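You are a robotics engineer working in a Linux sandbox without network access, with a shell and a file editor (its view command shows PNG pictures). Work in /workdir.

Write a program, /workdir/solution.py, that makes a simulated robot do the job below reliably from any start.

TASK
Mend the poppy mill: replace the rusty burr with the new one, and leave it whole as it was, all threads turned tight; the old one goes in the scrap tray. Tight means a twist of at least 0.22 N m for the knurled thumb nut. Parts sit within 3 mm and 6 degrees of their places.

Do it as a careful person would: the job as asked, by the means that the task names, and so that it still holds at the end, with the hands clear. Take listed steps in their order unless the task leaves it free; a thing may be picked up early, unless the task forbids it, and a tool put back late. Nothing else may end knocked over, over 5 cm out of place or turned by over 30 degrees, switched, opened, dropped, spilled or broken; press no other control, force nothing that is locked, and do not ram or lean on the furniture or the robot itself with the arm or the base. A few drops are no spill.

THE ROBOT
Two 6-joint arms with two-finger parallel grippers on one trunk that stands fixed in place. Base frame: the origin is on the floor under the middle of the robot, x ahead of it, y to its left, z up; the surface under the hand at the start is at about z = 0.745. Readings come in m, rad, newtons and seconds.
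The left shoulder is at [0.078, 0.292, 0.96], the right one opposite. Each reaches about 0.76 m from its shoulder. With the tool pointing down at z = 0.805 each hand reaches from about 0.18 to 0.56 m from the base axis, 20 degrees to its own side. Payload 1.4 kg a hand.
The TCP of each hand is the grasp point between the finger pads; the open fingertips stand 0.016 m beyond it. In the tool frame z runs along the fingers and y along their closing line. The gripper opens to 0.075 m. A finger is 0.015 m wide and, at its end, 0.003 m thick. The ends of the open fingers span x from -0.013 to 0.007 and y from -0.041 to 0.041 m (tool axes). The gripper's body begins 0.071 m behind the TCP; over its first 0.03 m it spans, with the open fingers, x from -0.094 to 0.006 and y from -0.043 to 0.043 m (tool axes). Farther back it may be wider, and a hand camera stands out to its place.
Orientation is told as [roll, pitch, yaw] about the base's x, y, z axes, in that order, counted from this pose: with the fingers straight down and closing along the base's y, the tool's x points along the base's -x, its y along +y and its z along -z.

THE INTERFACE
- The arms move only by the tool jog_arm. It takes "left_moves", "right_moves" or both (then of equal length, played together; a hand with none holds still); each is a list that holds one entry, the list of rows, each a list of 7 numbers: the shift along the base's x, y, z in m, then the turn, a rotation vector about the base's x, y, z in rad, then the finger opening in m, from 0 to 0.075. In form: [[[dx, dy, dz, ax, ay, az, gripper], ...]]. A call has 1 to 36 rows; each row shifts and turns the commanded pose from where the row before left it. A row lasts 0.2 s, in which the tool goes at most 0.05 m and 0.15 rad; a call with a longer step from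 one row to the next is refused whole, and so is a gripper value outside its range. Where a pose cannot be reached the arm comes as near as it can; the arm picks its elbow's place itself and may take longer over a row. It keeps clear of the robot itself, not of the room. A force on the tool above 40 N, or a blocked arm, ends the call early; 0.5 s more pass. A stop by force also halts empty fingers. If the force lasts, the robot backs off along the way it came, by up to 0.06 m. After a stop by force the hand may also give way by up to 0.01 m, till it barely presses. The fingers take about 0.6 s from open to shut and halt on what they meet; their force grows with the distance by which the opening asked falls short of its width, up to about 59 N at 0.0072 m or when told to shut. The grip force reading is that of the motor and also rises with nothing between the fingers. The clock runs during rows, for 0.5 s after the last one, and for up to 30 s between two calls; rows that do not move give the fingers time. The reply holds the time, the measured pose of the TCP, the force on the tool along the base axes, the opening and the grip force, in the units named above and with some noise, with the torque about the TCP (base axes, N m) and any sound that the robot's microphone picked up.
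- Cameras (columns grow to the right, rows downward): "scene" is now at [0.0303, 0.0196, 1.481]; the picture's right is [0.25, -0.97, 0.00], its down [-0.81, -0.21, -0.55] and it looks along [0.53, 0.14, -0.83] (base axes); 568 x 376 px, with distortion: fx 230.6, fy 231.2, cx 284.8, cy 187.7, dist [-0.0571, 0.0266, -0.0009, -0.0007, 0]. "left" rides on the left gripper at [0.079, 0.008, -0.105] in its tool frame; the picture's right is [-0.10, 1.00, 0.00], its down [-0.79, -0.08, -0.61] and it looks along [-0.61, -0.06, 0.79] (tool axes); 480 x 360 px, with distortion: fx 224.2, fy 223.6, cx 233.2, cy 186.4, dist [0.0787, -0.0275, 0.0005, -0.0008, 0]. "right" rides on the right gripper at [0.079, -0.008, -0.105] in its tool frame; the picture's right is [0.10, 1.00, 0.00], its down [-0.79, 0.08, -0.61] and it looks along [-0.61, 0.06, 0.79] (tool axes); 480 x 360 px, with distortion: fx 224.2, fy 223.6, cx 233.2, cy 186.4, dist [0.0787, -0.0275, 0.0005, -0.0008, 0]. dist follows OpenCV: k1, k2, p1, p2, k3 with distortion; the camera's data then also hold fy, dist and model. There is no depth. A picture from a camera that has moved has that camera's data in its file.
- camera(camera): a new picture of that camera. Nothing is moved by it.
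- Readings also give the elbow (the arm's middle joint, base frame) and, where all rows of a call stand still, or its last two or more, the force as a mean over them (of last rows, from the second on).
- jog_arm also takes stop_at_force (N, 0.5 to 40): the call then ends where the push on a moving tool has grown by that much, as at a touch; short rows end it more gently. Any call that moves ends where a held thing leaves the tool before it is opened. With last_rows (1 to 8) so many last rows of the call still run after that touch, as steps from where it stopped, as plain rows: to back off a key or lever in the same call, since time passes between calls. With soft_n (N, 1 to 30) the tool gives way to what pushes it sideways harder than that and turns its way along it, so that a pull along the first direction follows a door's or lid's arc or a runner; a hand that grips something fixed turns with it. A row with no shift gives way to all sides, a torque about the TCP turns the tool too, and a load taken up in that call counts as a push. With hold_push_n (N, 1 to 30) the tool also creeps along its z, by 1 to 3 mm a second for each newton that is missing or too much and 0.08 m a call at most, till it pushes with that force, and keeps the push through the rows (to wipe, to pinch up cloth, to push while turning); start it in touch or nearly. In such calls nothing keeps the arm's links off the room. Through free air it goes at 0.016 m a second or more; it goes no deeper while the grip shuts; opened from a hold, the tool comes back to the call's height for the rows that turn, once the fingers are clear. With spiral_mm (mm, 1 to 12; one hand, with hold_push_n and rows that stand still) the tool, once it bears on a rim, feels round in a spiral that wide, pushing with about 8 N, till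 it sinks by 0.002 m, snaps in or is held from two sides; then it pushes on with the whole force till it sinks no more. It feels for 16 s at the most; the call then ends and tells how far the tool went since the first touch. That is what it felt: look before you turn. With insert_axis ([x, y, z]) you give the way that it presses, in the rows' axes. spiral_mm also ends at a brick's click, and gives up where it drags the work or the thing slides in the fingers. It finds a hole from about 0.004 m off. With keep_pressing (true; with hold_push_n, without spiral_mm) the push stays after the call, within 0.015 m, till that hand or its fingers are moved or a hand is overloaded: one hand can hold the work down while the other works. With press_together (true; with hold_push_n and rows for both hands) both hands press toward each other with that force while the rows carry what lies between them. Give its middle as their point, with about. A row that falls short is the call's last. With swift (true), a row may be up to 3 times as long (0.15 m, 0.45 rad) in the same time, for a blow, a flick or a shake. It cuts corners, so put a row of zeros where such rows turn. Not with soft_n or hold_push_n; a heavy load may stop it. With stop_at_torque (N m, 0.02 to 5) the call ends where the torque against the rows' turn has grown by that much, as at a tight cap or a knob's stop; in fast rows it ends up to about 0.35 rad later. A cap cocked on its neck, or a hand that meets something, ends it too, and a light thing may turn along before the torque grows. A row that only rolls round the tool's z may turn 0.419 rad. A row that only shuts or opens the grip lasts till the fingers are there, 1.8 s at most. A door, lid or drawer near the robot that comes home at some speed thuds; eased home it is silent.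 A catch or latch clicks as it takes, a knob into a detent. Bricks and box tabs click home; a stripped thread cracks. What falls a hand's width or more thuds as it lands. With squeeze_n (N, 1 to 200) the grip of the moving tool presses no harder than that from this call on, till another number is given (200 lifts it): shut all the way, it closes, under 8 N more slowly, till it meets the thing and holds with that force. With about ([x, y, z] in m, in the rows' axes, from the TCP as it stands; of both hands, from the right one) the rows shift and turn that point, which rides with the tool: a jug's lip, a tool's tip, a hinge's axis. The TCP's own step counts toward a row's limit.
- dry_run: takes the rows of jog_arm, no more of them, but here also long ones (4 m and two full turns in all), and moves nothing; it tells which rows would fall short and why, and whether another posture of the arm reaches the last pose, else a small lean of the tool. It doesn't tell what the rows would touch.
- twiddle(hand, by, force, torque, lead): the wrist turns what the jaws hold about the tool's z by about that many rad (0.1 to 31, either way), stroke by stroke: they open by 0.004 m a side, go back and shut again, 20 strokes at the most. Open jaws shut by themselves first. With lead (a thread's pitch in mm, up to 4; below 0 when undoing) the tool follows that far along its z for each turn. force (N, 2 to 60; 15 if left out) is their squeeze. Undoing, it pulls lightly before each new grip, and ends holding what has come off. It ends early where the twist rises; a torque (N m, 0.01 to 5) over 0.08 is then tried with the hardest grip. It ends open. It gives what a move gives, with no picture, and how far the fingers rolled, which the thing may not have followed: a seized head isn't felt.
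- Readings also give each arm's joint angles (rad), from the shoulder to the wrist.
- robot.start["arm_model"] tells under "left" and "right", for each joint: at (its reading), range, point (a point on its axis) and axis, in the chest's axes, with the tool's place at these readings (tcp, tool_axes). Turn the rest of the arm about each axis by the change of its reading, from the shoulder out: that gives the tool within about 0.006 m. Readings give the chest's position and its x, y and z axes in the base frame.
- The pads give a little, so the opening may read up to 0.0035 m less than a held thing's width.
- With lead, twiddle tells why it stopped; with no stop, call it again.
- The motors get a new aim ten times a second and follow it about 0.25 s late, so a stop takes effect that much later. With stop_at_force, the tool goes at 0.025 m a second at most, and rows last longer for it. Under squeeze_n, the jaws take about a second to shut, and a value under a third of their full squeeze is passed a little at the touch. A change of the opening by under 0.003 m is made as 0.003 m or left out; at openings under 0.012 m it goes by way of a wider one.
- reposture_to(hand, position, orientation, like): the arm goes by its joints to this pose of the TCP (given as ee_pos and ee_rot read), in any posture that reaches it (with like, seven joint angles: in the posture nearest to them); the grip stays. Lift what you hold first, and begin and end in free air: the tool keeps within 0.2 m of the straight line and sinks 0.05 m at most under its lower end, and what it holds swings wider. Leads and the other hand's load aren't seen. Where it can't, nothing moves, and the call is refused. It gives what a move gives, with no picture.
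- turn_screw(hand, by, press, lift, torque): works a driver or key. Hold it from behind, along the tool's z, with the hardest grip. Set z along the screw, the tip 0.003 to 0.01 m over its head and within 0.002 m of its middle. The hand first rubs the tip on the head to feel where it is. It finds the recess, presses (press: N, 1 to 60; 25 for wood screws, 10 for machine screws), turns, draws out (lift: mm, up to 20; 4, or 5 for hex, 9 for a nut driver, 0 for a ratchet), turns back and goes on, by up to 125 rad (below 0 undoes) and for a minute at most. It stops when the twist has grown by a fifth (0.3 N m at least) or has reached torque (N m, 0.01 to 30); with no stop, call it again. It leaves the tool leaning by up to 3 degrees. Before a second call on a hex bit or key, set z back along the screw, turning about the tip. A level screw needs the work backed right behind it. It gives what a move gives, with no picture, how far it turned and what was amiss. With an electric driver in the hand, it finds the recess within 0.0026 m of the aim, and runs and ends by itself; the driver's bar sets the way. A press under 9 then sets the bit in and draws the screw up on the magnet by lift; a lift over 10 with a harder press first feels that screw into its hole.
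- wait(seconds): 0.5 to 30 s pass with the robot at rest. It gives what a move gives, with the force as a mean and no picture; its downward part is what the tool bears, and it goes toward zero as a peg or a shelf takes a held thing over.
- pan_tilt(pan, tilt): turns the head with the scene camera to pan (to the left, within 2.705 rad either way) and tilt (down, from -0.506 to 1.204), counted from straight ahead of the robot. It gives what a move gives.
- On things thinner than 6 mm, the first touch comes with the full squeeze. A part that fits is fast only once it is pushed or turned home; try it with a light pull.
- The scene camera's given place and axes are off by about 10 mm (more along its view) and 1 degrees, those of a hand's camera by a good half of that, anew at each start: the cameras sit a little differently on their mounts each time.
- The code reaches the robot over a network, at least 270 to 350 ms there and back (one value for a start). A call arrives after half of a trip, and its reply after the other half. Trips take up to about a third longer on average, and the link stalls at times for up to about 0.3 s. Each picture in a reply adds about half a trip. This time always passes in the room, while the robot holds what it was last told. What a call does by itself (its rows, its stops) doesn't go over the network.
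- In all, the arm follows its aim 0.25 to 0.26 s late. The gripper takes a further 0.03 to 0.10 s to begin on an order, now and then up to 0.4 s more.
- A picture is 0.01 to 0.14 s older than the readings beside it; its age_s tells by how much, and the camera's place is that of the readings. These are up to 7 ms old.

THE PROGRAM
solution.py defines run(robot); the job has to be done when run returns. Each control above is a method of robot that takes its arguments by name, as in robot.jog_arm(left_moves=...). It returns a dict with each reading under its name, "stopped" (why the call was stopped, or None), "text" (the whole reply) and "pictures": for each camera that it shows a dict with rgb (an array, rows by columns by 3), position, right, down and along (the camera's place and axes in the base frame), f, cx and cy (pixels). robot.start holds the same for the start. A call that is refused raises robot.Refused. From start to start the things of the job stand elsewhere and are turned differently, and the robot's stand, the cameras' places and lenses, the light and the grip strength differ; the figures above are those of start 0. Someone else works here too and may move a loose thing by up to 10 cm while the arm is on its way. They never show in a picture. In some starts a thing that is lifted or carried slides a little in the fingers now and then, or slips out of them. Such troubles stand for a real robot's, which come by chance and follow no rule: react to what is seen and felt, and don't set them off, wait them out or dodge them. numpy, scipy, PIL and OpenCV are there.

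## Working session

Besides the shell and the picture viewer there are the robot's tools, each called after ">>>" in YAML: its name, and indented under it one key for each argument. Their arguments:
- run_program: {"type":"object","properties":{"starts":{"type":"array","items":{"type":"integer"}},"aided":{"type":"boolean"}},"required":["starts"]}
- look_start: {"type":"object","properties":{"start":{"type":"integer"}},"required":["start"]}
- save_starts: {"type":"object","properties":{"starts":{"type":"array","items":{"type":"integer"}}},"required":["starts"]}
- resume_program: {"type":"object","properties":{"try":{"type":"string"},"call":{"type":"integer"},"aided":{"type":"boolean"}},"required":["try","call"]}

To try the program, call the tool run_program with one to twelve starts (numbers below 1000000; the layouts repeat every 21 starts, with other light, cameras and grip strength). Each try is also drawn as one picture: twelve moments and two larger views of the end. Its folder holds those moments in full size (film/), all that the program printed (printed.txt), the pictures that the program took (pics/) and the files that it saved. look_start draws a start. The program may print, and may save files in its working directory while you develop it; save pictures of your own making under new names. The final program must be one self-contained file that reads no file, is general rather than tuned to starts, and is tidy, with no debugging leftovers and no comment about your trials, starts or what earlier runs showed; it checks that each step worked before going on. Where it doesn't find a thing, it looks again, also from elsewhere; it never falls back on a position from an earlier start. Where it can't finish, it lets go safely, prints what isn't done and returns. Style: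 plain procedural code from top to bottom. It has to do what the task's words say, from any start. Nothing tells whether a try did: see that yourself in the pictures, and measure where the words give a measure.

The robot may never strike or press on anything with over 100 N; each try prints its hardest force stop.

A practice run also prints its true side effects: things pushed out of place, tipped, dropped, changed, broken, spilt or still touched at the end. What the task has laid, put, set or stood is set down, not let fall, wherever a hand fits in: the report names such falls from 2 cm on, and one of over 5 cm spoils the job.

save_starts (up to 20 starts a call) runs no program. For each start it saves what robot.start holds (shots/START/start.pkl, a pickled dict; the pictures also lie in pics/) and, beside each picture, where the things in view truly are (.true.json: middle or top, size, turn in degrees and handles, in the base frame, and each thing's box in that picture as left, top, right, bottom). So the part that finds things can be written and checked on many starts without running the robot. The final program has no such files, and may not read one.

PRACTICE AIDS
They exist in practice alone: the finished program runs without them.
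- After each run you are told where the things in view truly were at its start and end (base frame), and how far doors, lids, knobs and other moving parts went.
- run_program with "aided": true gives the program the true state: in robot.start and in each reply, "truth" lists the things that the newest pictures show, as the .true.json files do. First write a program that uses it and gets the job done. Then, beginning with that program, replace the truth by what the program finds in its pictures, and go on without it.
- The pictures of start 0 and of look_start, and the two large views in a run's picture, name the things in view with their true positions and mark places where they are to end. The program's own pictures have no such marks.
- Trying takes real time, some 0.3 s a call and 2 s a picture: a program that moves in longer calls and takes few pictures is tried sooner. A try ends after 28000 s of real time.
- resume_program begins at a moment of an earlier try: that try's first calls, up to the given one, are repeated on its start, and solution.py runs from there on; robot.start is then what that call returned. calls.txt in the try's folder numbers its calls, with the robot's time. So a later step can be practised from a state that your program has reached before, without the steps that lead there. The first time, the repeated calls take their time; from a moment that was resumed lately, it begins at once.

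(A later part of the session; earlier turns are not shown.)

```bash
cd /workdir; sed -n 421,810p src/d_steps.py
```

```text
                    lay = next_yaw - yaw + key[0] - yaw_of(part.R) + yaw_of(arm.R)
                    choices = [(lay + extra, held_lean(arm)) for extra in np.arange(0, 6, key[1])]
                for lay_yaw, _ in attitudes(arm, part, spot, choices):
                    yield spot, lay_yaw

    for _ in range(3):
        if pick_up(arm, part, suitable):
            return
        if not pick_up(arm, part, lambda: any_attitude(arm, part)):
            break
        view = look(arm)
        if sight_held(arm, view) and part is world.new:
            measure_held_yaw(view)
        set_down(arm, *first(better_spots(), f"lay the {part.name} within reach"))
    raise Trouble(f"the {part.name} is out of reach")


def measure_held_yaw(view):
    arm = world.left
    if measure_yaw(view, arm.part, 15 * DEG):
        arm.hold_R = arm.R.T @ arm.part.R


def thread_on(part, yaw):
    """Get the held part over the tip of the axle: look at both, then feel round the best guess."""
    arm, foot = world.left, world.foot
    radius = part.bands[:, 2].max()
    offsets = [(radius + 0.014) * heading(yaw)] + [(radius + 0.025) * heading(yaw + side * np.pi / 2) for side in (1, -1)]
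    poses = [held_pose(arm, foot.p + offset + (AXLE_TOP + 0.009) * UP, yaw) for offset in offsets + [np.zeros(3)]]
    travel(arm, *first((pose for pose in poses if joints_for(arm, *pose)[1] > 0.01), "reach the axle"))
    view = check_mill(arm)
    if part is world.new:
        measure_yaw(masked(view, [part, altered(mill_shape(), bands=mill_shape().bands[-1:])]), foot, 15 * DEG)
    if part in (world.new, world.runner):
        measure_held_yaw(view)
    above = (AXLE_TOP + 0.006) * UP
    go(arm, *held_pose(arm, foot.p + above + 0.002 * UP, yaw), step=0.02)
    for offset in np.r_[np.zeros((2, 3)), circle(6) * 1.7 * MM, circle(10) * 3.2 * MM]:
        for _ in range(2):
            check_mill(arm)
            miss = foot.p + offset + above - part.p
            if norm(miss) > 0.005 or norm(part.R[:2, 2]) > 2 * DEG:
                go(arm, *held_pose(arm, foot.p + offset + above, yaw), step=0.01)
            nudge(arm, arm.p + foot.p + offset + above - part.p, 0.5 * MM, 2.5 * MM)
            if norm(miss[:2]) < 0.004:
                break
        for _ in range(4):
            height = part.p[2]
            dip(arm, max(height - AXLE_TOP, 0) + 0.007, push=2.5)
            if part.p[2] > height - MM or part.p[2] < AXLE_TOP - 0.005:
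                break
        if part.p[2] < AXLE_TOP - 0.005:
            return
        dip(arm, part.p[2] - above[2], push=-1)
    raise Trouble(f"the {part.name} does not go onto the axle")


def lower(height, yaw):
    """Slide the held part down the axle, to about a height, till it bears on something."""
    arm = world.left
    if arm.part.p[2] > height + 0.016:
        go(arm, *held_pose(arm, world.foot.p + (height + 0.008) * UP, yaw), step=0.015, free=False)
    go(arm, *held_pose(arm, world.foot.p + height * UP, yaw), step=0.004, push=3)
    press(arm, 8)


def try_on_pins(seat, yaw):
    """Hold the part above its pins, turn it to a yaw and work it down. Gives the height at which it stays."""
    arm, above = world.left, world.foot.p + (seat + PIN + 0.008) * UP
    rising = arm.part.p[2] < above[2]
    go(arm, *held_pose(arm, above, yaw_of(arm.R)), step=0.005 if rising else 0.015, push=-3 * rising, free=False)
    go(arm, *held_pose(arm, above, yaw), free=False)
    lower(seat + 0.002, yaw)
    rock(arm, 12)
    press(arm, 8)
    return arm.part.p[2]


def drop_onto_pins(seat, yaw):
    """The held part is first set on top of its pins, turned out of line, so that the drop onto them
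    can be told from that height."""
    arm, above = world.left, world.foot.p + (seat + PIN + 0.008) * UP
    rooms = {extra: joints_for(arm, *held_pose(arm, above, yaw + extra * DEG))[1] for extra in (0, 3, -3, 6, -6, 9, -9, 14, -14)}
    on_pins = try_on_pins(seat, yaw + max((14, -14), key=rooms.get) * DEG)
    for extra in (extra * DEG for extra, room in rooms.items() if room > -0.03):
        height = try_on_pins(seat, yaw + extra)
        if height < on_pins - 0.6 * PIN:
            return
        on_pins = max(on_pins, height)
    raise Trouble(f"the {arm.part.name} does not drop onto its pins")


def is_home(part, leeway):
    """Whether a part on the axle has come down to its seat. The cap must also have snapped on."""
    return part.p[2] < loose_seat(part) + leeway and (part is not world.cap or world.cap_fast)


def slide_home(part, seat):
    arm, key = world.left, keyed_yaw(part)
    yaw = yaw_of(arm.R) + (wrap(key[0] - yaw_of(part.R), key[1]) if key else 0)
    if part in (world.new, world.hopper):
        return drop_onto_pins(seat, yaw)
    lower(seat, yaw)
    for push in (16, 24, 30):
        if is_home(part, 0.006):
            return
        rock(arm, push)
    raise Trouble(f"the {part.name} does not go home")


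def put_on(part):
    """Put a part on the mill. One that has slipped down the axle is gripped there and set home.
    A nut that sinks past the start of its thread is upside down."""
    arm, seat = world.left, loose_seat(part)
    if part.place == "mill":
        grip_on_mill(part)
    else:
        yaw, lean = mill_attitude(part)
        fetch(part, yaw, lean)
        thread_on(part, yaw)
    slide_home(part, seat)
    if part is world.nut and part.p[2] < seat - 0.005:
        lift_clear(part, yaw_of(arm.R))
        park(part, part.p)
        tumble(part)
        stand_up(part)
        raise Trouble("the nut was upside down")
    release(arm, "mill", world.foot.p + seat * UP)
    go(arm, above_seat(part), arm.R, step=0.02)
    view = check_mill(arm)
    if part is world.runner:
        part.R = turn(world.crank_yaw * UP)
        measure_yaw(view, part, 20 * DEG)


def twist(arm):
    """The clockwise torque on what the hand holds, from how far the wrist falls short of its aim."""
    return STIFFNESS[5] * (arm.side * (arm.q + arm.bias - arm.command)[5] - arm.friction[5])


def screw_down():
    arm, nut = world.left, world.nut
    low, high, lean = nut_strokes()
    reach_nut(lean)
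    turns, felt = FREE_TURNS - (nut.p[2] - nut.seat) / PITCH, 0.0
    while turns < FREE_TURNS + 3:
        grip_nut(high, lean)
        yaw = high
        while yaw > low + 0.01:
            safe = 2 * np.pi * (FREE_TURNS - 0.9 - turns)
            step = min(yaw - low, 0.25 if felt > 0.16 else max(safe, 0.8))
            yaw, turns = yaw - step, turns + step / (2 * np.pi)
            nut.p = np.r_[nut.p[:2], max(nut.p[2] - PITCH * step / (2 * np.pi), nut.seat)]
            swing(arm, nut.p + NUT_GRIP * UP, yaw, lean, 0.3, free=False)
            if turns > FREE_TURNS - 1:
                send(arm, [arm.command])
            felt = max(twist(arm), felt * (turns > FREE_TURNS - 0.5))
            if felt > TWIST:
                set_fingers(arm, opening_for(nut))
                if turns < FREE_TURNS - 2:
                    raise Trouble("the nut binds too high up")
                nut.p = world.foot.p + nut.seat * UP
                return
    raise Trouble("the nut does not get tight")


def finish():
    gaze(world.left, world.foot.p + 0.08 * UP, 0, 15 * DEG, 0.2)
    check_mill(world.left)
    rest(world.left)


# ---------------------------------------------------------------- when a step goes wrong

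def on_axle(part):
    return norm((part.p - world.foot.p)[:2]) < 0.007 and part.p[2] < AXLE_TOP


def empty_hand(arm):
    """Set down what the hand holds, on the mill if it is nearly home there, and take the hand away."""
    part = arm.part
    if part and on_axle(part) and is_home(part, 0.015):
        press(arm, 5)
        release(arm, "mill", world.foot.p + loose_seat(part) * UP)
    elif part:
        if on_axle(part):
            lift_clear(part, yaw_of(arm.R))
        set_down(arm, *first(parking(arm, part, arm.p), f"set down the {part.name}"))
    set_fingers(arm, max(arm.width, 0.062))
    rest(arm)
    settle(arm)


def let_go(arm):
    """Lower what the hand holds until it bears on anything, open the fingers and take the hand away."""
    for _ in range(10):
        height = arm.p[2]
        if arm.part:
            dip(arm, 0.02, push=4)
        if arm.p[2] > height - 0.005:
            break
    arm.part = None
    set_fingers(arm, WIDE_OPEN)
    rest(arm)


def find_mill():
    """Look at the mill afresh, as it may have been moved or turned. Gives a slanted view and one from above."""
    views = []
    for yaw, lean in ((0, 10), (105, -20)):
        gaze(world.left, world.foot.p + 0.05 * UP, yaw * DEG, lean * DEG, 0.22)
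        views.append(find_on_table(world.left, world.foot))
    return views


def find_on_axle(view, part):
    """See if a lost part has slid down the axle, onto its seat or onto the tips of the pins there."""
    doubt = np.diag(np.repeat([1.5 * MM, 0.002], 3) ** 2)
    share, height = max((fit(view, altered(part, p=world.foot.p + height * UP, R=np.eye(3), extras=[]), doubt)[0], height)
                        for height in loose_seat(part) + np.array([0, PIN]))
    if share > 0.65:
        part.place, part.p, part.R = "mill", world.foot.p + height * UP, turn(yaw_of(part.R) * UP)
        world.stack.append(part)


def find_fallen(part):
    """Look for a lost part on the table, first under where it was last."""
    arm, under = part.holder or world.left, part.p * [1, 1, 0]
    spots = sorted(np.mgrid[0.28:0.56:0.26, -0.24:0.54:0.25, 0:1].reshape(3, -1).T, key=lambda spot: norm(spot - under))
    for spot, yaw, reach in [(under, 0, 0.06), (under, 70, 0.12), (under, -70, 0.12)] + [(spot, 0, 0.16) for spot in spots]:
        part.p, part.R, part.doubt = spot, turn(yaw_of(part.R) * UP), 0.02
        if spot[1] * arm.side < -0.15:
            rest(arm)
            arm = world.left if arm is world.right else world.right
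        gaze(arm, spot, yaw * DEG, 5 * DEG, 0.21)
        view = look(arm)
        if (len(part.tilts) and sight_tipped(view, part, reach)) or sight(arm, view, part, reach):
            part.place = "table"
            return rest(arm)
    part.p = under
    raise Trouble(f"the {part.name} cannot be found")


def stand_hopper_up():
    arm, hopper = world.left, world.hopper
    if not pick_up(arm, hopper, lambda: any_attitude(arm, hopper)):
        raise Trouble("the tipped hopper is out of reach")
    sight_held(arm, look(arm))
    park(hopper, hopper.p)


def tumble(part):
    """Take a small part that lies the wrong way by its sides, and lay it down with the hand leant over
    the other way. That stands it up if it lay on its side, and lays it on its side if it was upside down."""
    arm = world.left

    def suitable():
        if is_upright(part):
            return attitudes(arm, part, part.p, sideways(arm, part.p, [LEAN_BACK, LEAN_FORTH]))
        ways = [(0, LEAN_BACK), (np.pi, LEAN_FORTH), (np.pi, LEAN_BACK), (0, LEAN_FORTH)]
        return attitudes(arm, part, part.p, [(yaw_of(part.R) + side, share * lean) for share in (1, 0.5, 0.1) for side, lean in ways])

    if not pick_up(arm, part, suitable) and not pick_up(arm, part, lambda: any_attitude(arm, part)):
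        raise Trouble(f"the fallen {part.name} is out of reach")
    lean = LEAN_BACK if arm.R[2, 0] < 0 else LEAN_FORTH
    arm.hold_R = attitude(np.pi * (lean < 0), lean).T
    arm.hold_p = -part.grip * arm.hold_R[:, 2]
    set_joints(arm, arm.q)
    spots = ((spot, yaw) for spot in free_spots(part, part.p) for yaw, _ in sideways(arm, spot, [0])
             if all(any(attitudes(arm, part, spot, [(yaw, limit)])) for limit in (LEAN_BACK, LEAN_FORTH)))
    lay(arm, *first(spots, f"turn the {part.name} over"))


def stand_up(part):
    """Look straight down on a small part, and turn it till it is seen to stand upright."""
    arm = world.left
    for _ in range(8):
        gaze(arm, part.p * [1, 1, 0], 100 * DEG, -22 * DEG, 0.06)
        view = look(arm)
        if not sight_tipped(view, part, 0.03):
            part.p, part.R = part.p * [1, 1, 0], turn(yaw_of(part.R) * UP)
            if not sight(arm, view, part, 0.03):
                find_fallen(part)
                continue
            if part is not world.cap or not shows_bore(view, part):
                return
        tumble(part)
    raise Trouble(f"the {part.name} cannot be stood up")


def recover(parts):
    """Get back to a known state, with the hands empty, every part found, and those of the step upright."""
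    for arm in sorted((world.left, world.right), key=lambda arm: arm.part is None):
        empty_hand(arm)
    if world.crank_yaw is not None:
        views = find_mill()
        for part in world.things:
            if part.place == "lost" and norm((part.p - world.foot.p)[:2]) < 0.03:
                find_on_axle(views[0], part)
        if world.hopper.place == "mill":
            find_crank(views)
        for part in world.things:
            if part.place == "lost":
                find_fallen(part)
        if not is_upright(world.hopper):
            stand_hopper_up()
        for part in parts:
            if part in (world.collar, world.nut, world.cap) and part.place == "table":
                stand_up(part)


# ---------------------------------------------------------------- the job

def set_up(robot):
    world.robot = robot
    world.left, world.right = make_arm(robot.start, "left", 1), make_arm(robot.start, "right", -1)
    make_things()
    read(robot.start)
    for arm in (world.left, world.right):
        arm.command = arm.q
        p, R, _ = forward(arm, arm.q)
        view = make_view(robot.start["pictures"][arm.name])
        arm.camera_p, arm.camera_R = R.T @ (view.p - p) - GRIP_POINT, R.T @ view.R
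        arm.stated_camera_R = arm.camera_R


def survey():
    rest(world.right)
    rest(world.left)
    world.crank_yaw = None
    find_from_head([world.foot, world.new, world.tray])
    world.foot.R, world.new.doubt, world.tray.doubt = np.eye(3), 0.015, 0.015
    move_mill(world.foot.p)
    world.board = world.new.p
    find_crank(calibrate(world.left, world.foot, 0.195, [(0, 10), (-55, 12), (-105, -12), (50, 12), (105, -20)]))
    world.crank_yaw = yaw_of(world.hopper.R)
    world.handover = np.array([0.3, -0.08, 0.0])
    world.handover = first(handover_spots(), "hand over the rusty burr")[0]


def plan():
    """The steps of the job, each with what it acts on and the words for it."""
    parts = [world.runner, world.hopper, world.collar, world.nut, world.cap]
    steps = [(survey, [], "finding the things")]
    steps += [(take_off, [part], f"taking off the {part.name}") for part in parts[::-1] + [world.old]]
    steps += [(scrap_rusty_burr, [], "putting the rusty burr in the scrap tray")]
    steps += [(put_on, [part], f"putting on the {part.name}") for part in [world.new] + parts]
    steps.insert(-1, (screw_down, [], "turning the nut tight"))
    return steps + [(finish, [], "checking the mill")]


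def attempt(step, parts):
    """Do a step, up to six times. Tells whether it worked."""
    world.body_margin = 0.0
    for number in range(6):
        try:
            if number:
                recover(parts)
            step(*parts)
            return True
        except (Trouble, world.robot.Refused, np.linalg.LinAlgError) as trouble:
            print(f"Trouble: {trouble}.")
    return False


def give_up(undone):
    print("Not done: " + ", ".join(undone) + ".")
    for arm in sorted((world.left, world.right), key=lambda arm: arm.part is None):
        for way_out in (empty_hand, let_go, let_go):
            try:
                way_out(arm)
                break
            except (Trouble, world.robot.Refused, np.linalg.LinAlgError) as trouble:
                print(f"The {arm.name} hand is not clear yet: {trouble}.")


def run(robot):
    set_up(robot)
    steps = plan()
    for number, (step, parts, _) in enumerate(steps):
        if not attempt(step, parts):
            give_up([words for _, _, words in steps[number:]])
            return
    print("The mill is mended and the rusty burr is in the scrap tray.")
```

>>> run_program:
  starts: [0,2,3,7,9,12,17,104]
  aided: true

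```text
start 0: the program ran to its end; ended at 181 s after 89 calls; force stops 0; side effects: none; picture: runs/047_start0/film.png
truly, at the start (base frame, m): poppy mill foot middle [0.441, 0.165, 0.821], turned -83.0 degrees; new burr middle [0.528, 0.369, 0.757], turned -105.0 degrees; dark runner middle [0.441, 0.165, 0.809], turned -83.0 degrees; brass hopper middle [0.441, 0.165, 0.837], turned -83.0 degrees; mill crank middle [0.445, 0.131, 0.868], turned -83.0 degrees; thrust collar middle [0.441, 0.165, 0.867], turned -83.0 degrees; knurled thumb nut middle [0.441, 0.165, 0.88], turned -83.0 degrees; axle cap middle [0.441, 0.165, 0.896], turned -83.0 degrees; rusty burr middle [0.441, 0.165, 0.793], turned -83.0 degrees; scrap top [0.543, -0.088, 0.749], turned -113.0 degrees; serviette middle [0.544, -0.363, 0.766], its own corners [[0.512, -0.341, 0.746], [0.521, -0.447, 0.746], [0.634, -0.363, 0.757], [0.534, -0.266, 0.746]], 22% lying open; scrap tray middle [0.543, -0.088, 0.756], turned -113.0 degrees; spares board middle [0.528, 0.369, 0.75], turned -105.0 degrees
truly, at the end (base frame, m): poppy mill foot middle [0.441, 0.165, 0.821], turned -83.0 degrees; dark runner middle [0.441, 0.165, 0.809], turned -83.0 degrees; brass hopper middle [0.441, 0.165, 0.837], turned -83.0 degrees; mill crank middle [0.445, 0.131, 0.868], turned -83.0 degrees; knurled thumb nut middle [0.441, 0.165, 0.88], turned -83.0 degrees; axle cap middle [0.293, 0.169, 0.753], turned -71.0 degrees; rusty burr middle [0.441, 0.165, 0.793], turned -83.0 degrees; scrap top [0.543, -0.088, 0.749], turned -113.0 degrees; spares board middle [0.528, 0.369, 0.75], turned -105.0 degrees; scrap tray middle [0.543, -0.088, 0.756], turned -113.0 degrees; serviette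 middle [0.544, -0.363, 0.766], its own corners [[0.512, -0.341, 0.746], [0.521, -0.447, 0.746], [0.634, -0.363, 0.757], [0.534, -0.266, 0.746]], 22% lying open
[(0, 21), (180, 7)]
calls 89 t 180.8 real 300

start 2: the program ran to its end; ended at 109 s after 53 calls; force stops 0; side effects: none; picture: runs/047_start2/film.png
truly, at the start (base frame, m): poppy mill foot middle [0.309, 0.133, 0.821], turned -77.0 degrees; new burr middle [0.524, 0.298, 0.757], turned -91.0 degrees; dark runner middle [0.309, 0.132, 0.809], turned -77.0 degrees; brass hopper middle [0.309, 0.132, 0.837], turned -77.0 degrees; mill crank middle [0.317, 0.1, 0.868], turned -77.0 degrees; knurled thumb nut middle [0.309, 0.133, 0.88], turned -77.0 degrees; axle cap middle [0.309, 0.133, 0.896], turned -77.0 degrees; rusty burr middle [0.309, 0.132, 0.793], turned -77.0 degrees; scrap top [0.498, -0.144, 0.749], turned -95.0 degrees; serviette middle [0.544, -0.413, 0.766], its own corners [[0.512, -0.391, 0.746], [0.521, -0.497, 0.746], [0.634, -0.413, 0.757], [0.534, -0.316, 0.746]], 22% lying open; scrap tray middle [0.498, -0.144, 0.756], turned -95.0 degrees; spares board middle [0.524, 0.298, 0.75], turned -91.0 degrees
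truly, at the end (base frame, m): poppy mill foot middle [0.309, 0.133, 0.821], turned -77.0 degrees; new burr middle [0.524, 0.298, 0.757], turned -91.0 degrees; dark runner middle [0.309, 0.132, 0.809], turned -77.0 degrees; brass hopper middle [0.309, 0.132, 0.837], turned -77.0 degrees; mill crank middle [0.317, 0.1, 0.868], turned -77.0 degrees; knurled thumb nut middle [0.309, 0.133, 0.88], turned -77.0 degrees; axle cap middle [0.291, 0.256, 0.753], turned -55.0 degrees; rusty burr middle [0.309, 0.132, 0.793], turned -77.0 degrees; scrap top [0.498, -0.144, 0.749], turned -95.0 degrees; spares board middle [0.524, 0.298, 0.75], turned -91.0 degrees; serviette middle [0.544, -0.413, 0.766], its own corners [[0.512, -0.391, 0.746], [0.521, -0.497, 0.746], [0.634, -0.413, 0.757], [0.534, -0.316, 0.746]], 22% lying open
['there is no way to lay', (0, 12), 'there is no way to lay', (0, 12)]
calls 53 t 108.0 real 200

start 3: the program ran to its end; ended at 240 s after 132 calls; force stops 0; side effects: none; picture: runs/047_start3/film.png
truly, at the start (base frame, m): poppy mill foot middle [0.486, 0.23, 0.821], turned -114.0 degrees; new burr middle [0.553, 0.46, 0.757], turned 147.0 degrees; dark runner middle [0.486, 0.23, 0.809], turned -114.0 degrees; brass hopper middle [0.486, 0.23, 0.837], turned -114.0 degrees; mill crank middle [0.473, 0.199, 0.868], turned -114.0 degrees; thrust collar middle [0.486, 0.23, 0.867], turned -114.0 degrees; knurled thumb nut middle [0.486, 0.23, 0.88], turned -114.0 degrees; axle cap middle [0.486, 0.23, 0.896], turned -114.0 degrees; rusty burr middle [0.486, 0.23, 0.793], turned -114.0 degrees; scrap top [0.496, -0.053, 0.749], turned -81.0 degrees; serviette middle [0.544, -0.313, 0.766], its own corners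 [[0.512, -0.291, 0.746], [0.521, -0.397, 0.746], [0.634, -0.313, 0.757], [0.534, -0.216, 0.746]], 22% lying open; scrap tray middle [0.496, -0.053, 0.756], turned -81.0 degrees; spares board middle [0.528, 0.442, 0.75], turned -105.0 degrees
truly, at the end (base frame, m): poppy mill foot middle [0.486, 0.23, 0.821], turned -114.0 degrees; new burr middle [0.553, 0.46, 0.757], turned 147.0 degrees; dark runner middle [0.486, 0.23, 0.809], turned -114.0 degrees; brass hopper middle [0.486, 0.23, 0.837], turned -114.0 degrees; mill crank middle [0.473, 0.199, 0.868], turned -114.0 degrees; knurled thumb nut middle [0.486, 0.23, 0.88], turned -114.0 degrees; axle cap middle [0.367, 0.251, 0.753], turned 48.0 degrees; rusty burr middle [0.486, 0.23, 0.793], turned -114.0 degrees; scrap top [0.496, -0.053, 0.749], turned -81.0 degrees; spares board middle [0.528, 0.442, 0.75], turned -105.0 degrees; scrap tray middle [0.496, -0.053, 0.756], turned -81.0 degrees; serviette middle [0.544, -0.313, 0.766], its own corners [[0.512, -0.291, 0.746], [0.521, -0.397, 0.746], [0.634, -0.313, 0.757], [0.534, -0.216, 0.746]], 22% lying open; mill leaflet middle [0.773, 0.172, 0.878], turned -98.0 degrees
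[(0, 21), (0, 56)]
calls 132 t 239.4 real 436

start 7: the program ran to its end; ended at 113 s after 53 calls; force stops 0; side effects: none; picture: runs/047_start7/film.png
truly, at the start (base frame, m): poppy mill foot middle [0.38, 0.061, 0.821], turned -102.0 degrees; new burr middle [0.552, 0.265, 0.757], turned 34.0 degrees; dark runner middle [0.38, 0.061, 0.809], turned -102.0 degrees; brass hopper middle [0.38, 0.061, 0.837], turned -102.0 degrees; mill crank middle [0.373, 0.029, 0.868], turned -102.0 degrees; thrust collar middle [0.38, 0.061, 0.867], turned -102.0 degrees; knurled thumb nut middle [0.38, 0.061, 0.88], turned -102.0 degrees; axle cap middle [0.38, 0.061, 0.896], turned -102.0 degrees; rusty burr middle [0.38, 0.061, 0.793], turned -102.0 degrees; scrap top [0.545, -0.127, 0.749], turned -98.0 degrees; spares board middle [0.528, 0.271, 0.75], turned -113.0 degrees; scrap tray middle [0.545, -0.127, 0.756], turned -98.0 degrees
truly, at the end (base frame, m): poppy mill foot middle [0.38, 0.061, 0.821], turned -102.0 degrees; new burr middle [0.552, 0.265, 0.757], turned 34.0 degrees; dark runner middle [0.38, 0.061, 0.809], turned -102.0 degrees; brass hopper middle [0.38, 0.061, 0.837], turned -102.0 degrees; mill crank middle [0.373, 0.028, 0.868], turned -102.0 degrees; knurled thumb nut middle [0.38, 0.061, 0.88], turned -102.0 degrees; axle cap middle [0.272, 0.135, 0.753], turned -102.0 degrees; rusty burr middle [0.38, 0.061, 0.793], turned -102.0 degrees; scrap top [0.545, -0.127, 0.749], turned -98.0 degrees; spares board middle [0.528, 0.271, 0.75], turned -113.0 degrees; serviette middle [0.544, -0.413, 0.766], its own corners [[0.512, -0.391, 0.746], [0.52, -0.498, 0.746], [0.634, -0.413, 0.757], [0.534, -0.316,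 0.746]], 22% lying open; scrap tray middle [0.545, -0.127, 0.756], turned -98.0 degrees
['there is no way to lay', (0, 12), 'there is no way to lay', (0, 12)]
calls 53 t 112.0 real 193

start 9: the program ran to its end; ended at 324 s after 163 calls; force stops 0; side effects: none; picture: runs/047_start9/film.png
truly, at the start (base frame, m): poppy mill foot middle [0.469, 0.048, 0.821], turned -73.0 degrees; new burr middle [0.52, 0.298, 0.757], turned -109.0 degrees; dark runner middle [0.469, 0.048, 0.809], turned -73.0 degrees; brass hopper middle [0.469, 0.048, 0.837], turned -73.0 degrees; mill crank middle [0.479, 0.016, 0.868], turned -73.0 degrees; thrust collar middle [0.469, 0.048, 0.867], turned -73.0 degrees; knurled thumb nut middle [0.469, 0.048, 0.88], turned -73.0 degrees; axle cap middle [0.469, 0.048, 0.896], turned -73.0 degrees; rusty burr middle [0.469, 0.048, 0.793], turned -73.0 degrees; scrap top [0.564, -0.206, 0.749], turned -71.0 degrees; scrap tray middle [0.564, -0.206, 0.756], turned -71.0 degrees; spares board middle [0.52, 0.298, 0.75], turned -109.0 degrees; blue shorts middle [0.589, 0.575, 0.78], its own corners (two of the hem, then the upper outer ends) [[0.548, 0.583, 0.746], [0.56, 0.484, 0.746], [0.671, 0.474, 0.75], [0.702, 0.603, 0.748]], the middle of its top edge [0.618, 0.511, 0.746], 18% lying open
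truly, at the end (base frame, m): poppy mill foot middle [0.469, 0.048, 0.821], turned -73.0 degrees; new burr middle [0.52, 0.298, 0.757], turned -109.0 degrees; dark runner middle [0.469, 0.048, 0.809], turned -73.0 degrees; brass hopper middle [0.469, 0.048, 0.837], turned -73.0 degrees; mill crank middle [0.479, 0.016, 0.868], turned -73.0 degrees; knurled thumb nut middle [0.469, 0.048, 0.88], turned -73.0 degrees; axle cap middle [0.322, 0.167, 0.753], turned 171.0 degrees; rusty burr middle [0.469, 0.048, 0.793], turned -73.0 degrees; scrap top [0.564, -0.206, 0.749], turned -71.0 degrees; spares board middle [0.52, 0.298, 0.75], turned -109.0 degrees; serviette middle [0.544, -0.463, 0.766], its own corners [[0.512, -0.441, 0.746], [0.52, -0.548, 0.746], [0.634, -0.463, 0.757], [0.534, -0.366, 0.746]], 22% lying open
[(0, 17), (0, 86)]
calls 163 t 322.9 real 555

start 12: the program ran to its end; ended at 114 s after 53 calls; force stops 0; side effects: none; picture: runs/047_start12/film.png
truly, at the start (base frame, m): poppy mill foot middle [0.44, -0.034, 0.821], turned -52.0 degrees; new burr middle [0.54, 0.156, 0.757], turned -119.0 degrees; dark runner middle [0.44, -0.034, 0.809], turned -52.0 degrees; brass hopper middle [0.44, -0.034, 0.837], turned -52.0 degrees; mill crank middle [0.461, -0.06, 0.868], turned -52.0 degrees; thrust collar middle [0.44, -0.034, 0.867], turned -52.0 degrees; knurled thumb nut middle [0.44, -0.034, 0.88], turned -52.0 degrees; axle cap middle [0.44, -0.034, 0.896], turned -52.0 degrees; rusty burr middle [0.44, -0.034, 0.793], turned -52.0 degrees; scrap top [0.558, -0.236, 0.749], turned -73.0 degrees; scrap tray middle [0.558, -0.236, 0.756], turned -73.0 degrees; spares board middle [0.527, 0.182, 0.75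], turned -99.0 degrees; serviette middle [0.544, -0.513, 0.766], its own corners [[0.512, -0.491, 0.746], [0.52, -0.598, 0.746], [0.634, -0.513, 0.757], [0.534, -0.416, 0.746]], 22% lying open
truly, at the end (base frame, m): poppy mill foot middle [0.44, -0.034, 0.821], turned -52.0 degrees; new burr middle [0.54, 0.156, 0.757], turned -119.0 degrees; dark runner middle [0.44, -0.034, 0.809], turned -52.0 degrees; brass hopper middle [0.44, -0.034, 0.837], turned -52.0 degrees; mill crank middle [0.461, -0.06, 0.868], turned -52.0 degrees; knurled thumb nut middle [0.44, -0.034, 0.88], turned -52.0 degrees; axle cap middle [0.345, 0.048, 0.753], turned -71.0 degrees; rusty burr middle [0.44, -0.034, 0.793], turned -52.0 degrees; scrap top [0.558, -0.236, 0.749], turned -73.0 degrees; spares board middle [0.527, 0.182, 0.75], turned -99.0 degrees; scrap tray middle [0.558, -0.236, 0.756], turned -73.0 degrees; serviette middle [0.544, -0.513, 0.766], its own corners [[0.512, -0.491, 0.746], [0.52, -0.598, 0.746], [0.634, -0.513, 0.757], [0.534, -0.416, 0.746]], 22% lying open; mill leaflet middle [0.782, 0.036, 0.878], turned -93.0 degrees
['there is no way to lay', (0, 12), 'there is no way to lay', (0, 12)]
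calls 53 t 113.5 real 207

start 17: the program ran to its end; ended at 113 s after 54 calls; force stops 0; side effects: none; picture: runs/047_start17/film.png
truly, at the start (base frame, m): poppy mill foot middle [0.522, 0.173, 0.821], turned -101.0 degrees; new burr middle [0.563, 0.379, 0.757], turned -42.0 degrees; dark runner middle [0.522, 0.173, 0.809], turned -101.0 degrees; brass hopper middle [0.522, 0.173, 0.837], turned -101.0 degrees; mill crank middle [0.516, 0.14, 0.868], turned -101.0 degrees; thrust collar middle [0.522, 0.173, 0.867], turned -101.0 degrees; knurled thumb nut middle [0.522, 0.173, 0.88], turned -101.0 degrees; axle cap middle [0.522, 0.173, 0.896], turned -101.0 degrees; rusty burr middle [0.522, 0.173, 0.793], turned -101.0 degrees; scrap top [0.564, -0.051, 0.749], turned -115.0 degrees; serviette middle [0.594, -0.363, 0.766], its own corners [[0.562, -0.341, 0.746], [0.571, -0.447, 0.746], [0.684, -0.363, 0.757], [0.584, -0.266, 0.746]], 22% lying open; scrap tray middle [0.564, -0.051, 0.756], turned -115.0 degrees; spares board middle [0.576, 0.382, 0.75], turned -58.0 degrees
truly, at the end (base frame, m): poppy mill foot middle [0.522, 0.173, 0.821], turned -101.0 degrees; new burr middle [0.563, 0.379, 0.757], turned -42.0 degrees; dark runner middle [0.522, 0.173, 0.809], turned -101.0 degrees; brass hopper middle [0.522, 0.173, 0.837], turned -101.0 degrees; mill crank middle [0.516, 0.14, 0.868], turned -101.0 degrees; knurled thumb nut middle [0.522, 0.173, 0.88], turned -101.0 degrees; axle cap middle [0.396, 0.208, 0.753], turned -116.0 degrees; rusty burr middle [0.522, 0.173, 0.793], turned -101.0 degrees; scrap top [0.564, -0.051, 0.749], turned -115.0 degrees; spares board middle [0.576, 0.382, 0.75], turned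 -58.0 degrees; scrap tray middle [0.564, -0.051, 0.756], turned -115.0 degrees; mill leaflet middle [0.787, 0.241, 0.878], turned -89.0 degrees; serviette middle [0.594, -0.363, 0.766], its own corners [[0.562, -0.341, 0.746], [0.571, -0.447, 0.746], [0.684, -0.363, 0.757], [0.584, -0.266, 0.746]], 22% lying open
['there is no way to lay', (0, 12), 'there is no way to lay', (0, 12)]
calls 54 t 112.3 real 199

start 104: the program ran to its end; ended at 117 s after 53 calls; force stops 0; side effects: none; picture: runs/047_start104/film.png
truly, at the start (base frame, m): poppy mill foot middle [0.432, 0.026, 0.821], turned -113.0 degrees; new burr middle [0.53, 0.221, 0.757], turned 77.0 degrees; dark runner middle [0.432, 0.026, 0.809], turned -113.0 degrees; brass hopper middle [0.432, 0.026, 0.837], turned -113.0 degrees; mill crank middle [0.419, -0.005, 0.868], turned -113.0 degrees; thrust collar middle [0.432, 0.026, 0.867], turned -113.0 degrees; knurled thumb nut middle [0.432, 0.026, 0.88], turned -113.0 degrees; axle cap middle [0.432, 0.026, 0.896], turned -113.0 degrees; rusty burr middle [0.432, 0.026, 0.793], turned -113.0 degrees; scrap top [0.527, -0.205, 0.749], turned -61.0 degrees; scrap tray middle [0.527, -0.205, 0.756], turned -61.0 degrees; spares board middle [0.529, 0.23, 0.75], turned -60.0 degrees
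truly, at the end (base frame, m): poppy mill foot middle [0.432, 0.026, 0.821], turned -113.0 degrees; new burr middle [0.53, 0.221, 0.757], turned 77.0 degrees; dark runner middle [0.432, 0.026, 0.809], turned -113.0 degrees; brass hopper middle [0.432, 0.026, 0.837], turned -113.0 degrees; mill crank middle [0.419, -0.005, 0.868], turned -113.0 degrees; knurled thumb nut middle [0.432, 0.026, 0.88], turned -113.0 degrees; axle cap middle [0.329, 0.101, 0.753], turned -113.0 degrees; rusty burr middle [0.432, 0.026, 0.793], turned -113.0 degrees; scrap top [0.527, -0.205, 0.749], turned -61.0 degrees; spares board middle [0.529, 0.23, 0.75], turned -60.0 degrees; serviette middle [0.544, -0.463, 0.766], its own corners [[0.512, -0.441, 0.746], [0.52, -0.548, 0.746], [0.634, -0.463, 0.757], [0.534, -0.366, 0.746]], 22% lying open; scrap tray middle [0.527, -0.205, 0.756], turned -61.0 degrees; mill leaflet middle [0.779, 0.118, 0.878], turned -86.0 degrees
['there is no way to lay', (0, 12), 'there is no way to lay', (0, 12)]
calls 53 t 116.5 real 193
```

```bash
cd /workdir; for s in 0 3 9; do echo "== $s"; grep -nE "tipped|bore|laid|grasp|release|Trouble|!!" runs/047_start$s/log.txt | cut -c1-210; done; for s in 2 7 12 17 104; do echo "== $s"; grep -E "tipped|bore" runs/047_start$s/log.txt | cut -c1-210; done
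```

```text
== 0
35:19 35 grasp True w=16.8
37:20 36 !! heard: pop
65:39 66 grasp True w=16.8
73:46 80 laid with hand yaw -110.0536823326623
76:48 87 tipped True tilt 85 cap [-123.6 53. 9.5] yaw=-111.9 ERR=[4.4 5. 0.5] true -19,87
92:58 107 grasp True w=16.5
101:67 128 tipped False tilt 0 cap [-138.3 25. 8.] yaw=-119.4 ERR=[3.7 8. -0.] true 19,0
103:67 128 bore False 0.09 (4.78) cap [-138.7 23.1 8.] yaw=-119.4 ERR=[3.3 6.1 -0.] true 19,0
115:75 145 grasp True w=16.5
123:82 159 laid with hand yaw -115.2677380506106
126:84 166 tipped False tilt 0 cap [-140.8 19. 8.] yaw=64.7 ERR=[7.2 15. -0.] true -71,180
130:86 172 tipped False tilt 0 cap [-140.8 19. 8.] yaw=64.7 ERR=[7.2 15. -0.] true -71,180
134:89 181 tipped False tilt 0 cap [-144.5 7.5 8.] yaw=64.7 ERR=[3.5 3.5 -0.] true -71,180
136:89 181 bore False -0.16 (4.81) cap [-145.4 8.4 8.] yaw=64.7 ERR=[2.6 4.4 -0.] true -71,180
== 3
35:19 34 grasp True w=16.7
37:20 36 !! heard: pop
60:34 57 grasp True w=16.7
68:41 70 laid with hand yaw 82.78058143538814
71:43 74 tipped True tilt 85 cap [-129.4 17.1 9.5] yaw=84.8 ERR=[-2.4 1.1 0.5] true 175,89
87:53 89 grasp True w=16.4
96:62 107 tipped False tilt 0 cap [-119.7 17.4 8.] yaw=77.2 ERR=[-5.7 1.4 -0.] true -165,0
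98:62 107 bore False -0.00 (4.35) cap [-116.8 15.5 8.] yaw=77.2 ERR=[-2.8 -0.5 -0.] true -165,0
109:69 120 grasp True w=16.4
117:76 134 laid with hand yaw 82.3482587858947
120:78 137 tipped True tilt 85 cap [-117.4 11.6 9.5] yaw=-94.5 ERR=[-2.4 0.6 0.5] true 173,90
136:88 156 grasp True w=14.6
145:97 176 tipped False tilt 0 cap [-119.3 15.3 8.] yaw=77.5 ERR=[-3.3 -1.7 -0.] true -41,180
147:97 176 bore True -0.86 (4.26) cap [-118.4 17.1 8.] yaw=77.5 ERR=[-2.4 0.1 -0.] true -41,180
160:104 188 grasp True w=16.4
169:113 206 tipped True tilt 85 cap [-117.4 12.2 9.5] yaw=73.1 ERR=[-3.4 -1.8 0.5] true -8,85
185:123 222 grasp True w=16.7
194:132 239 tipped False tilt 0 cap [-123.3 19.8 8.] yaw=77.9 ERR=[-4.3 -1.2 -0.] true 48,0
196:132 239 bore False 0.02 (4.38) cap [-122.2 20.5 8.] yaw=77.9 ERR=[-3.2 -0.5 -0.] true 48,0
== 9
35:19 35 grasp True w=16.7
37:20 37 !! heard: pop
63:37 62 grasp True w=16.7
71:44 77 laid with hand yaw 55.73652663073464
74:46 80 tipped True tilt 85 cap [-107.7 61.8 9.5] yaw=56.7 ERR=[4.3 1.8 0.5] true -42,85
86:52 91 grasp True w=16.7
95:61 109 tipped False tilt 0 cap [-125.3 65.5 8.] yaw=59.5 ERR=[2.7 0.5 -0.] true -92,0
97:61 109 bore False 0.12 (4.60) cap [-123.8 66.2 8.] yaw=59.5 ERR=[4.2 1.2 -0.] true -92,0
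110:70 128 grasp True w=16.5
118:77 142 laid with hand yaw -105.17199991599927
121:79 148 tipped True tilt 85 cap [-124.2 74.9 9.5] yaw=163.4 ERR=[3.8 2.9 0.5] true -26,85
134:86 163 grasp True w=15.4
143:95 179 tipped True tilt 85 cap [-121.4 64.9 9.5] yaw=150.7 ERR=[2.6 0.9 0.5] true -109,85
156:102 194 grasp True w=17.0
165:111 211 tipped False tilt 0 cap [-122.8 63.8 8.] yaw=-120.3 ERR=[-2.8 -9.2 -0.] true -87,180
167:111 211 bore True -0.34 (4.71) cap [-118.6 71.5 8.] yaw=-120.3 ERR=[1.4 -1.5 -0.] true -87,180
181:119 225 grasp True w=16.7
190:128 243 tipped True tilt 85 cap [-122.5 61.1 9.5] yaw=148.2 ERR=[1.5 0.1 0.5] true -30,89
202:134 256 grasp True w=15.1
211:143 274 tipped False tilt 0 cap [-122.5 63.5 8.] yaw=-120.1 ERR=[-32.5 -66.5 -1.] true -83,87
215:145 280 tipped True tilt 125 cap [-86.3 126.8 11.2] yaw=-140.1 ERR=[2.7 -0.2 2.2] true -82,87
218:148 289 tipped True tilt 85 cap [-86.9 125.4 9.5] yaw=-173.2 ERR=[2.1 -1.6 0.5] true -82,87
229:153 300 grasp True w=16.7
239:163 323 tipped False tilt 0 cap [-145.5 124.7 8.] yaw=82.1 ERR=[1.5 5.7 -0.] true 171,0
241:163 323 bore False 0.09 (4.55) cap [-144.6 120.1 8.] yaw=82.1 ERR=[2.4 1.1 -0.] true 171,0
== 2
41 77 tipped False tilt 0 cap [-18.1 125.8 8.] yaw=22.7 ERR=[-0.1 2.8 -0.] true -55,0
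41 77 bore False 0.02 (4.42) cap [-18.1 126.2 8.] yaw=22.7 ERR=[-0.1 3.2 -0.] true -55,0
53 108 tipped False tilt 0 cap [-18.1 126.2 8.] yaw=22.7 ERR=[-0.1 3.2 -0.] true -55,0
53 108 bore False 0.05 (4.50) cap [-18.2 125.8 8.] yaw=22.7 ERR=[-0.2 2.8 -0.] true -55,0
== 7
41 80 tipped False tilt 0 cap [-106.3 70.3 8.] yaw=0.5 ERR=[1.7 -3.7 -0.] true -102,0
41 80 bore False 0.08 (4.40) cap [-105.7 71.4 8.] yaw=0.5 ERR=[2.3 -2.6 -0.] true -102,0
53 112 tipped False tilt 0 cap [-105.7 71.4 8.] yaw=0.5 ERR=[2.3 -2.6 -0.] true -102,0
53 112 bore False 0.10 (4.34) cap [-105.7 71.4 8.] yaw=0.5 ERR=[2.3 -2.6 -0.] true -102,0
== 12
41 81 tipped False tilt 0 cap [-90.6 80.3 8.] yaw=-18.9 ERR=[4.4 -1.7 -0.] true -71,0
41 81 bore False 0.07 (4.54) cap [-89.6 80.7 8.] yaw=-18.9 ERR=[5.4 -1.3 -0.] true -71,0
53 114 tipped False tilt 0 cap [-89.6 80.7 8.] yaw=-18.9 ERR=[5.4 -1.3 -0.] true -71,0
53 114 bore False 0.09 (4.54) cap [-89.6 80.5 8.] yaw=-18.9 ERR=[5.4 -1.5 -0.] true -71,0
== 17
42 81 tipped False tilt 0 cap [-124.7 38. 8.] yaw=-15.0 ERR=[1.3 3. -0.] true -116,0
42 81 bore False 0.05 (4.54) cap [-124. 38. 8.] yaw=-15.0 ERR=[2. 3. -0.] true -116,0
54 112 tipped False tilt 0 cap [-124. 38. 8.] yaw=-15.0 ERR=[2. 3. -0.] true -116,0
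54 112 bore False 0.06 (4.57) cap [-123.9 38.1 8.] yaw=-15.0 ERR=[2.1 3.1 -0.] true -116,0
== 104
41 84 tipped False tilt 0 cap [-103. 75.2 8.] yaw=-0.1 ERR=[-0. 0.2 -0.] true -113,0
41 84 bore False 0.00 (4.68) cap [-102.3 75.2 8.] yaw=-0.1 ERR=[0.7 0.2 -0.] true -113,0
53 116 tipped False tilt 0 cap [-102.3 75.2 8.] yaw=-0.1 ERR=[0.7 0.2 -0.] true -113,0
53 116 bore False 0.03 (4.53) cap [-102.5 75.2 8.] yaw=-0.1 ERR=[0.5 0.2 -0.] true -113,0
```

```bash
cd /workdir; cat hooks.py; cat ed.py; cat replay.py; cat mont.py
```

```text
import numpy as np, cv2, os, re
from dev import End
TRUE={'rusty burr':'rusty burr','new burr':'new burr','runner':'dark runner','hopper':'brass hopper','collar':'thrust collar','nut':'knurled thumb nut','cap':'axle cap','mill':'poppy mill foot','scrap tray':'scrap tray'}
HALF={'rusty burr':6,'new burr':6,'runner':10,'hopper':23.5,'collar':6,'nut':7,'cap':8,'mill':76,'scrap tray':11}
def install(sol,r,f,draw=None,stop=None,data=None):
    sol.print=lambda *a:(print(r.n,*a),print(r.n,'PRINT',*a,file=f,flush=True))
    W=sol.world; depth=[0]
    def log(*a): print(re.sub(r'(?<=\[) +| +(?=\])','',re.sub(' +',' ',' '.join(map(str,[r.n,round(r.t),*a])))),file=f,flush=True)
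    r.log=log; sol.log=log
    def name(x):
        if hasattr(x,'name'): return x.name
        if isinstance(x,np.ndarray) and x.shape==(3,): return str((x*1000).round())
        if isinstance(x,(float,np.floating)): return '%.3f'%x
        return str(x) if isinstance(x,(int,str)) else ''
    def vs(thing):
        if thing is None or thing.p is None or W.foot.p is None: return ''
        c=(thing.p+thing.R[:,2]*HALF[thing.name]/1000-W.foot.p)*1000; s=f'{thing.name} {c} yaw={np.degrees(sol.yaw_of(thing.R)):.1f}'+(f' tilt={np.degrees(thing.R[:2,2])}' if thing.place=='hand' else '')
        t=r.seen.get(TRUE[thing.name]); m=r.truth.get('poppy mill foot')
        if t and m and r.reply.get('pictures'): s+=f" ERR={c-(np.array(t['centre'])-np.r_[m['centre'][:2],.745])*1000} true {t['yaw']:.0f},{t['tilt']}"
        return s
    def armst(a): return f'p={(a.p-(W.foot.p if W.foot.p is not None else 0))*1000} yaw={np.degrees(sol.yaw_of(a.R)):.0f} w={a.width*1000:.1f}'
    def wrap(n,after=None,enter=False):
        if not hasattr(sol,n): return
        fn=getattr(sol,n)
        def g(*a,**k):
            if enter: log('>',n,*[name(x) for x in a]); depth[0]+=1
            if stop and stop==(n,*[name(x) for x in a][:len(stop)-1]): raise End('stop at %s'%(stop,))
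            try: out=fn(*a,**k)
            except Exception as e:
                if enter: log('EXC',repr(e))
                raise
            finally: depth[0]-=enter
            if after: after(out,*a,**k)
            return out
        setattr(sol,n,g)
    last={}
    def on_refine(out,view,edges_at,doubt,change,windows): last.update(view=view,edges=edges_at(out[0]),out=out,doubt=doubt)
    def pic(tag,extra=None):
        if draw and 'view' in last:
            v,e=last['view'],last['edges']; im=v.rgb[:,:,::-1].copy(); im[v.mask>0]=im[v.mask>0]*.8+[40,0,0]
            im=cv2.resize(np.clip(im,0,255).astype(np.uint8),None,fx=3,fy=3,interpolation=cv2.INTER_CUBIC)
            uv=e.uv if extra is None else extra
            for u,w in uv:
                if abs(u)<2000 and abs(w)<2000: cv2.circle(im,(int((u+.5)*24-4),int((w+.5)*24-4)),8,(0,255,255) if extra is None else (255,0,255),-1,cv2.LINE_AA,3)
            c=np.clip((np.percentile(uv,5,0)+np.percentile(uv,95,0))*1.5,0,[1440,1080]) if len(uv) else [720,540]; h=int(np.clip(np.ptp(uv,axis=0).max()*1.5+40,120,540)) if len(uv) else 540
            if im.shape[1]==1440:
                x0=int(np.clip(c[0]-h,0,1440-2*h)); y0=int(np.clip(c[1]-h,0,1080-2*h)); im=cv2.resize(cv2.rotate(im[y0:y0+2*h,x0:x0+2*h],cv2.ROTATE_180),(480,480),interpolation=cv2.INTER_AREA if h>240 else cv2.INTER_CUBIC)
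            cv2.imwrite(f'{draw}/{r.n:03d}_{tag}.png',im)
    def res():
        if 'out' not in last: return ''
        c,d,s=last['out']; return f"share={s:.2f} n={len(last['edges'].uv)} d={c[:3]*1000}{np.degrees(c[3:])}"
    def keep(kind,thing,view,arm=None):
        if data is not None and 'view' in last: data.append(dict(kind=kind,n=r.n,view=last['view'],thing=sol.SimpleNamespace(**vars(thing)),mill=W.foot.p,truth=dict(r.seen),arm=arm and sol.SimpleNamespace(**vars(arm)),out=last['out'],doubt=last['doubt']))
    def on_sight(out,arm,view,thing,reach=0):
        mill=thing is W.foot
        log('mill' if mill else 'table',out,res(),last.get('sweep',''),'|',vs(arm.part if mill else thing)); pic('mill' if mill else 'table')
        if out: keep('mill' if mill else 'table',sol.mill_shape() if mill else thing,view,arm)
        last.clear()
    def on_held(out,arm,view):
        log('held',out,res(),'hold',arm.hold_p*1000,'lean %.1f'%np.degrees(sol.held_lean(arm))); pic('held')
        if out: keep('held',arm.part,view,arm)
        last.clear()
    def on_table(out,view,thing,*a):
        log('table',out,res(),last.get('sweep',''),vs(thing)); pic('table')
        if out: keep('table',thing,view)
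        last.clear()
    def on_yaw(out,view,thing,span):
        log('yaw',out,vs(thing)); last.update(view=view,edges=None); pic('yaw_'+thing.name[:3],sol.pixels(view,thing.p+thing.marks[0]@thing.R.T)); last.clear()
    def on_sweep(out,view,thing,reach):
        last['sweep']='sweep=%.2f'%out[0]
        if view.mask.shape[1]!=480:
            t=r.truth.get(TRUE[thing.name]); log('head',thing.name,'%.2f'%out[0],out[1]*1000,t and (out[1][:2]-t['centre'][:2])*1000)
    def on_cam(out,arm): log('camera',out,res(),arm.camera_p*1000); pic('fingers'); last.clear()
    wrap('refine',on_refine); wrap('sweep',on_sweep); wrap('sight',on_sight); wrap('sight_held',on_held); wrap('sight_on_table',on_table); wrap('measure_yaw',on_yaw); wrap('calibrate_camera',on_cam)
    def on_drive(out,arm,path,push=0,**k):
        p=sol.true_pose(arm,path[-1])[0]; log('drive'+(f' push {push}' if push else ''),armst(arm),'miss',(arm.p-p)*1000,'' if not arm.part else f'z={arm.part.p[2]*1000:.1f}',f'F={r.last[arm.name+"_wrist_force"][2]}' if push else '')
    wrap('drive',on_drive); wrap('nudge',lambda o,arm,p,*a,**k:log('nudge miss',(arm.p-p)*1000)); wrap('set_fingers',lambda o,arm,g:log('fingers',g,armst(arm)))
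    def on_press(out,arm,push):
        if r.spy(): log('spy',vs(arm.part),'mill yaw',r.truth['poppy mill foot']['yaw'])
    wrap('press',on_press)
    wrap('creep',lambda o,arm,c,w:log('creep',(c*1000).round(),armst(arm)))
    wrap('try_on_pins',lambda o,seat,yaw:log('pins: %.1f over seat'%((o-seat)*1000)))
    wrap("find_on_axle",lambda o,view,part:log('on axle',o,vs(part)))
    wrap('sight_tipped',lambda o,view,part,reach:(log('tipped',o,'tilt %.0f'%np.degrees(np.arccos(np.clip(part.R[2,2],-1,1))),vs(part)),last.clear()))
    def on_bore(o,view,part):
        m,q=(np.median(sol.sample(view.logs,sol.pixels(view,part.p+sol.circle(12)*rad+.0155*sol.UP))) for rad in(.002,.0063)); log('bore',o,'%.2f (%.2f)'%(m-q,q),vs(part))
    wrap('shows_bore',on_bore)
    wrap('grasp',lambda o,arm,part:log('grasp',o,'w=%.1f'%(arm.width*1000)))
    wrap('twist',lambda o,arm:log('twist %.2f'%o,'Tz',r.last['left_ft_torque'][2]))
    for n in('survey','calibrate','pull_off','park','set_down','unscrew','scrap_rusty_burr','pick_up','put_on','fetch','thread_on','slide_home','screw_down','find_on_table','find_from_head','recover','finish','take_off','find_mill','find_fallen','find_on_axle','tumble','stand_up','stand_hopper_up','grip_on_mill','loosen','try_on_pins','empty_hand','let_go','reach_down','rock'): wrap(n,enter=True)
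import glob
def rep(old,new,count=1):
    hits=[f for f in sorted(glob.glob('/workdir/src/*.py')) if old in open(f).read()]
    n=sum(open(f).read().count(old) for f in hits)
    assert n==count or (count==0 and n),(n,old[:70])
    for f in hits:
        s=open(f).read().replace(old,new); open(f,'w').write(s)
def func(name,new):
    import re
    for f in sorted(glob.glob('/workdir/src/*.py')):
        s=open(f).read(); m=re.search(r'^def '+name+r'\(.*?(?=^\S|\Z)',s.replace('\n','\n'),re.S|re.M)
        if m:
            a=m.start(); m2=re.search(r'^\S',s[a+1:],re.M); k=s.index('\n',a); m2=re.search(r'^\S',s[k:],re.M); b=k+m2.start() if m2 else len(s)
            open(f,'w').write(s[:a]+(new.strip('\n')+('\n\n\n' if m2 else '\n') if new.strip() else '')+s[b:]); return
    raise KeyError(name)
import sys,os,shutil,dev
def replay(run,at=None,draw=None,out=None,data=None,own=False,patch=None):
    folder=dev.folder(run); sol=dev.load(open(folder+'/sol.py').read() if own else None); old=dev.records(folder); n0=old[0][1].get('n0',0); at=n0 if at is None else at
    r=dev.Robot(None,old[at-n0:],at)
    if draw: shutil.rmtree(draw,ignore_errors=True); os.makedirs(draw)
    if patch: patch(sol,r)
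    dev.play(sol,r,open(out or '/tmp/replay.txt','w'),at and f'{folder}/state_{at}.pkl',keep=False,draw=draw,data=data); return sol
if __name__=='__main__': replay(sys.argv[1],int(sys.argv[2]) if len(sys.argv)>2 and sys.argv[2].isdigit() else None,'/workdir/d',own='own' in sys.argv)
import sys,cv2,numpy as np
def mont(files,out,cols=3,scale=1.0,crop=None,label=True):
    ims=[]
    for f in files:
        im=cv2.imread(f) if isinstance(f,str) else f
        if crop: im=im[crop[1]:crop[3],crop[0]:crop[2]]
        im=cv2.resize(im,None,fx=scale,fy=scale,interpolation=cv2.INTER_CUBIC)
        if label and isinstance(f,str): cv2.putText(im,f[-32:],(2,12),0,0.4,(0,255,255),1)
        ims.append(im)
    h=max(i.shape[0] for i in ims);w=max(i.shape[1] for i in ims)
    rows=(len(ims)+cols-1)//cols
    M=np.zeros((rows*h,cols*w,3),np.uint8)
    for k,i in enumerate(ims):
        M[k//cols*h:k//cols*h+i.shape[0],k%cols*w:k%cols*w+i.shape[1]]=i
    cv2.imwrite(out,M)
if __name__=='__main__':
    mont(sys.argv[4:],sys.argv[1],int(sys.argv[2]),float(sys.argv[3]))
```

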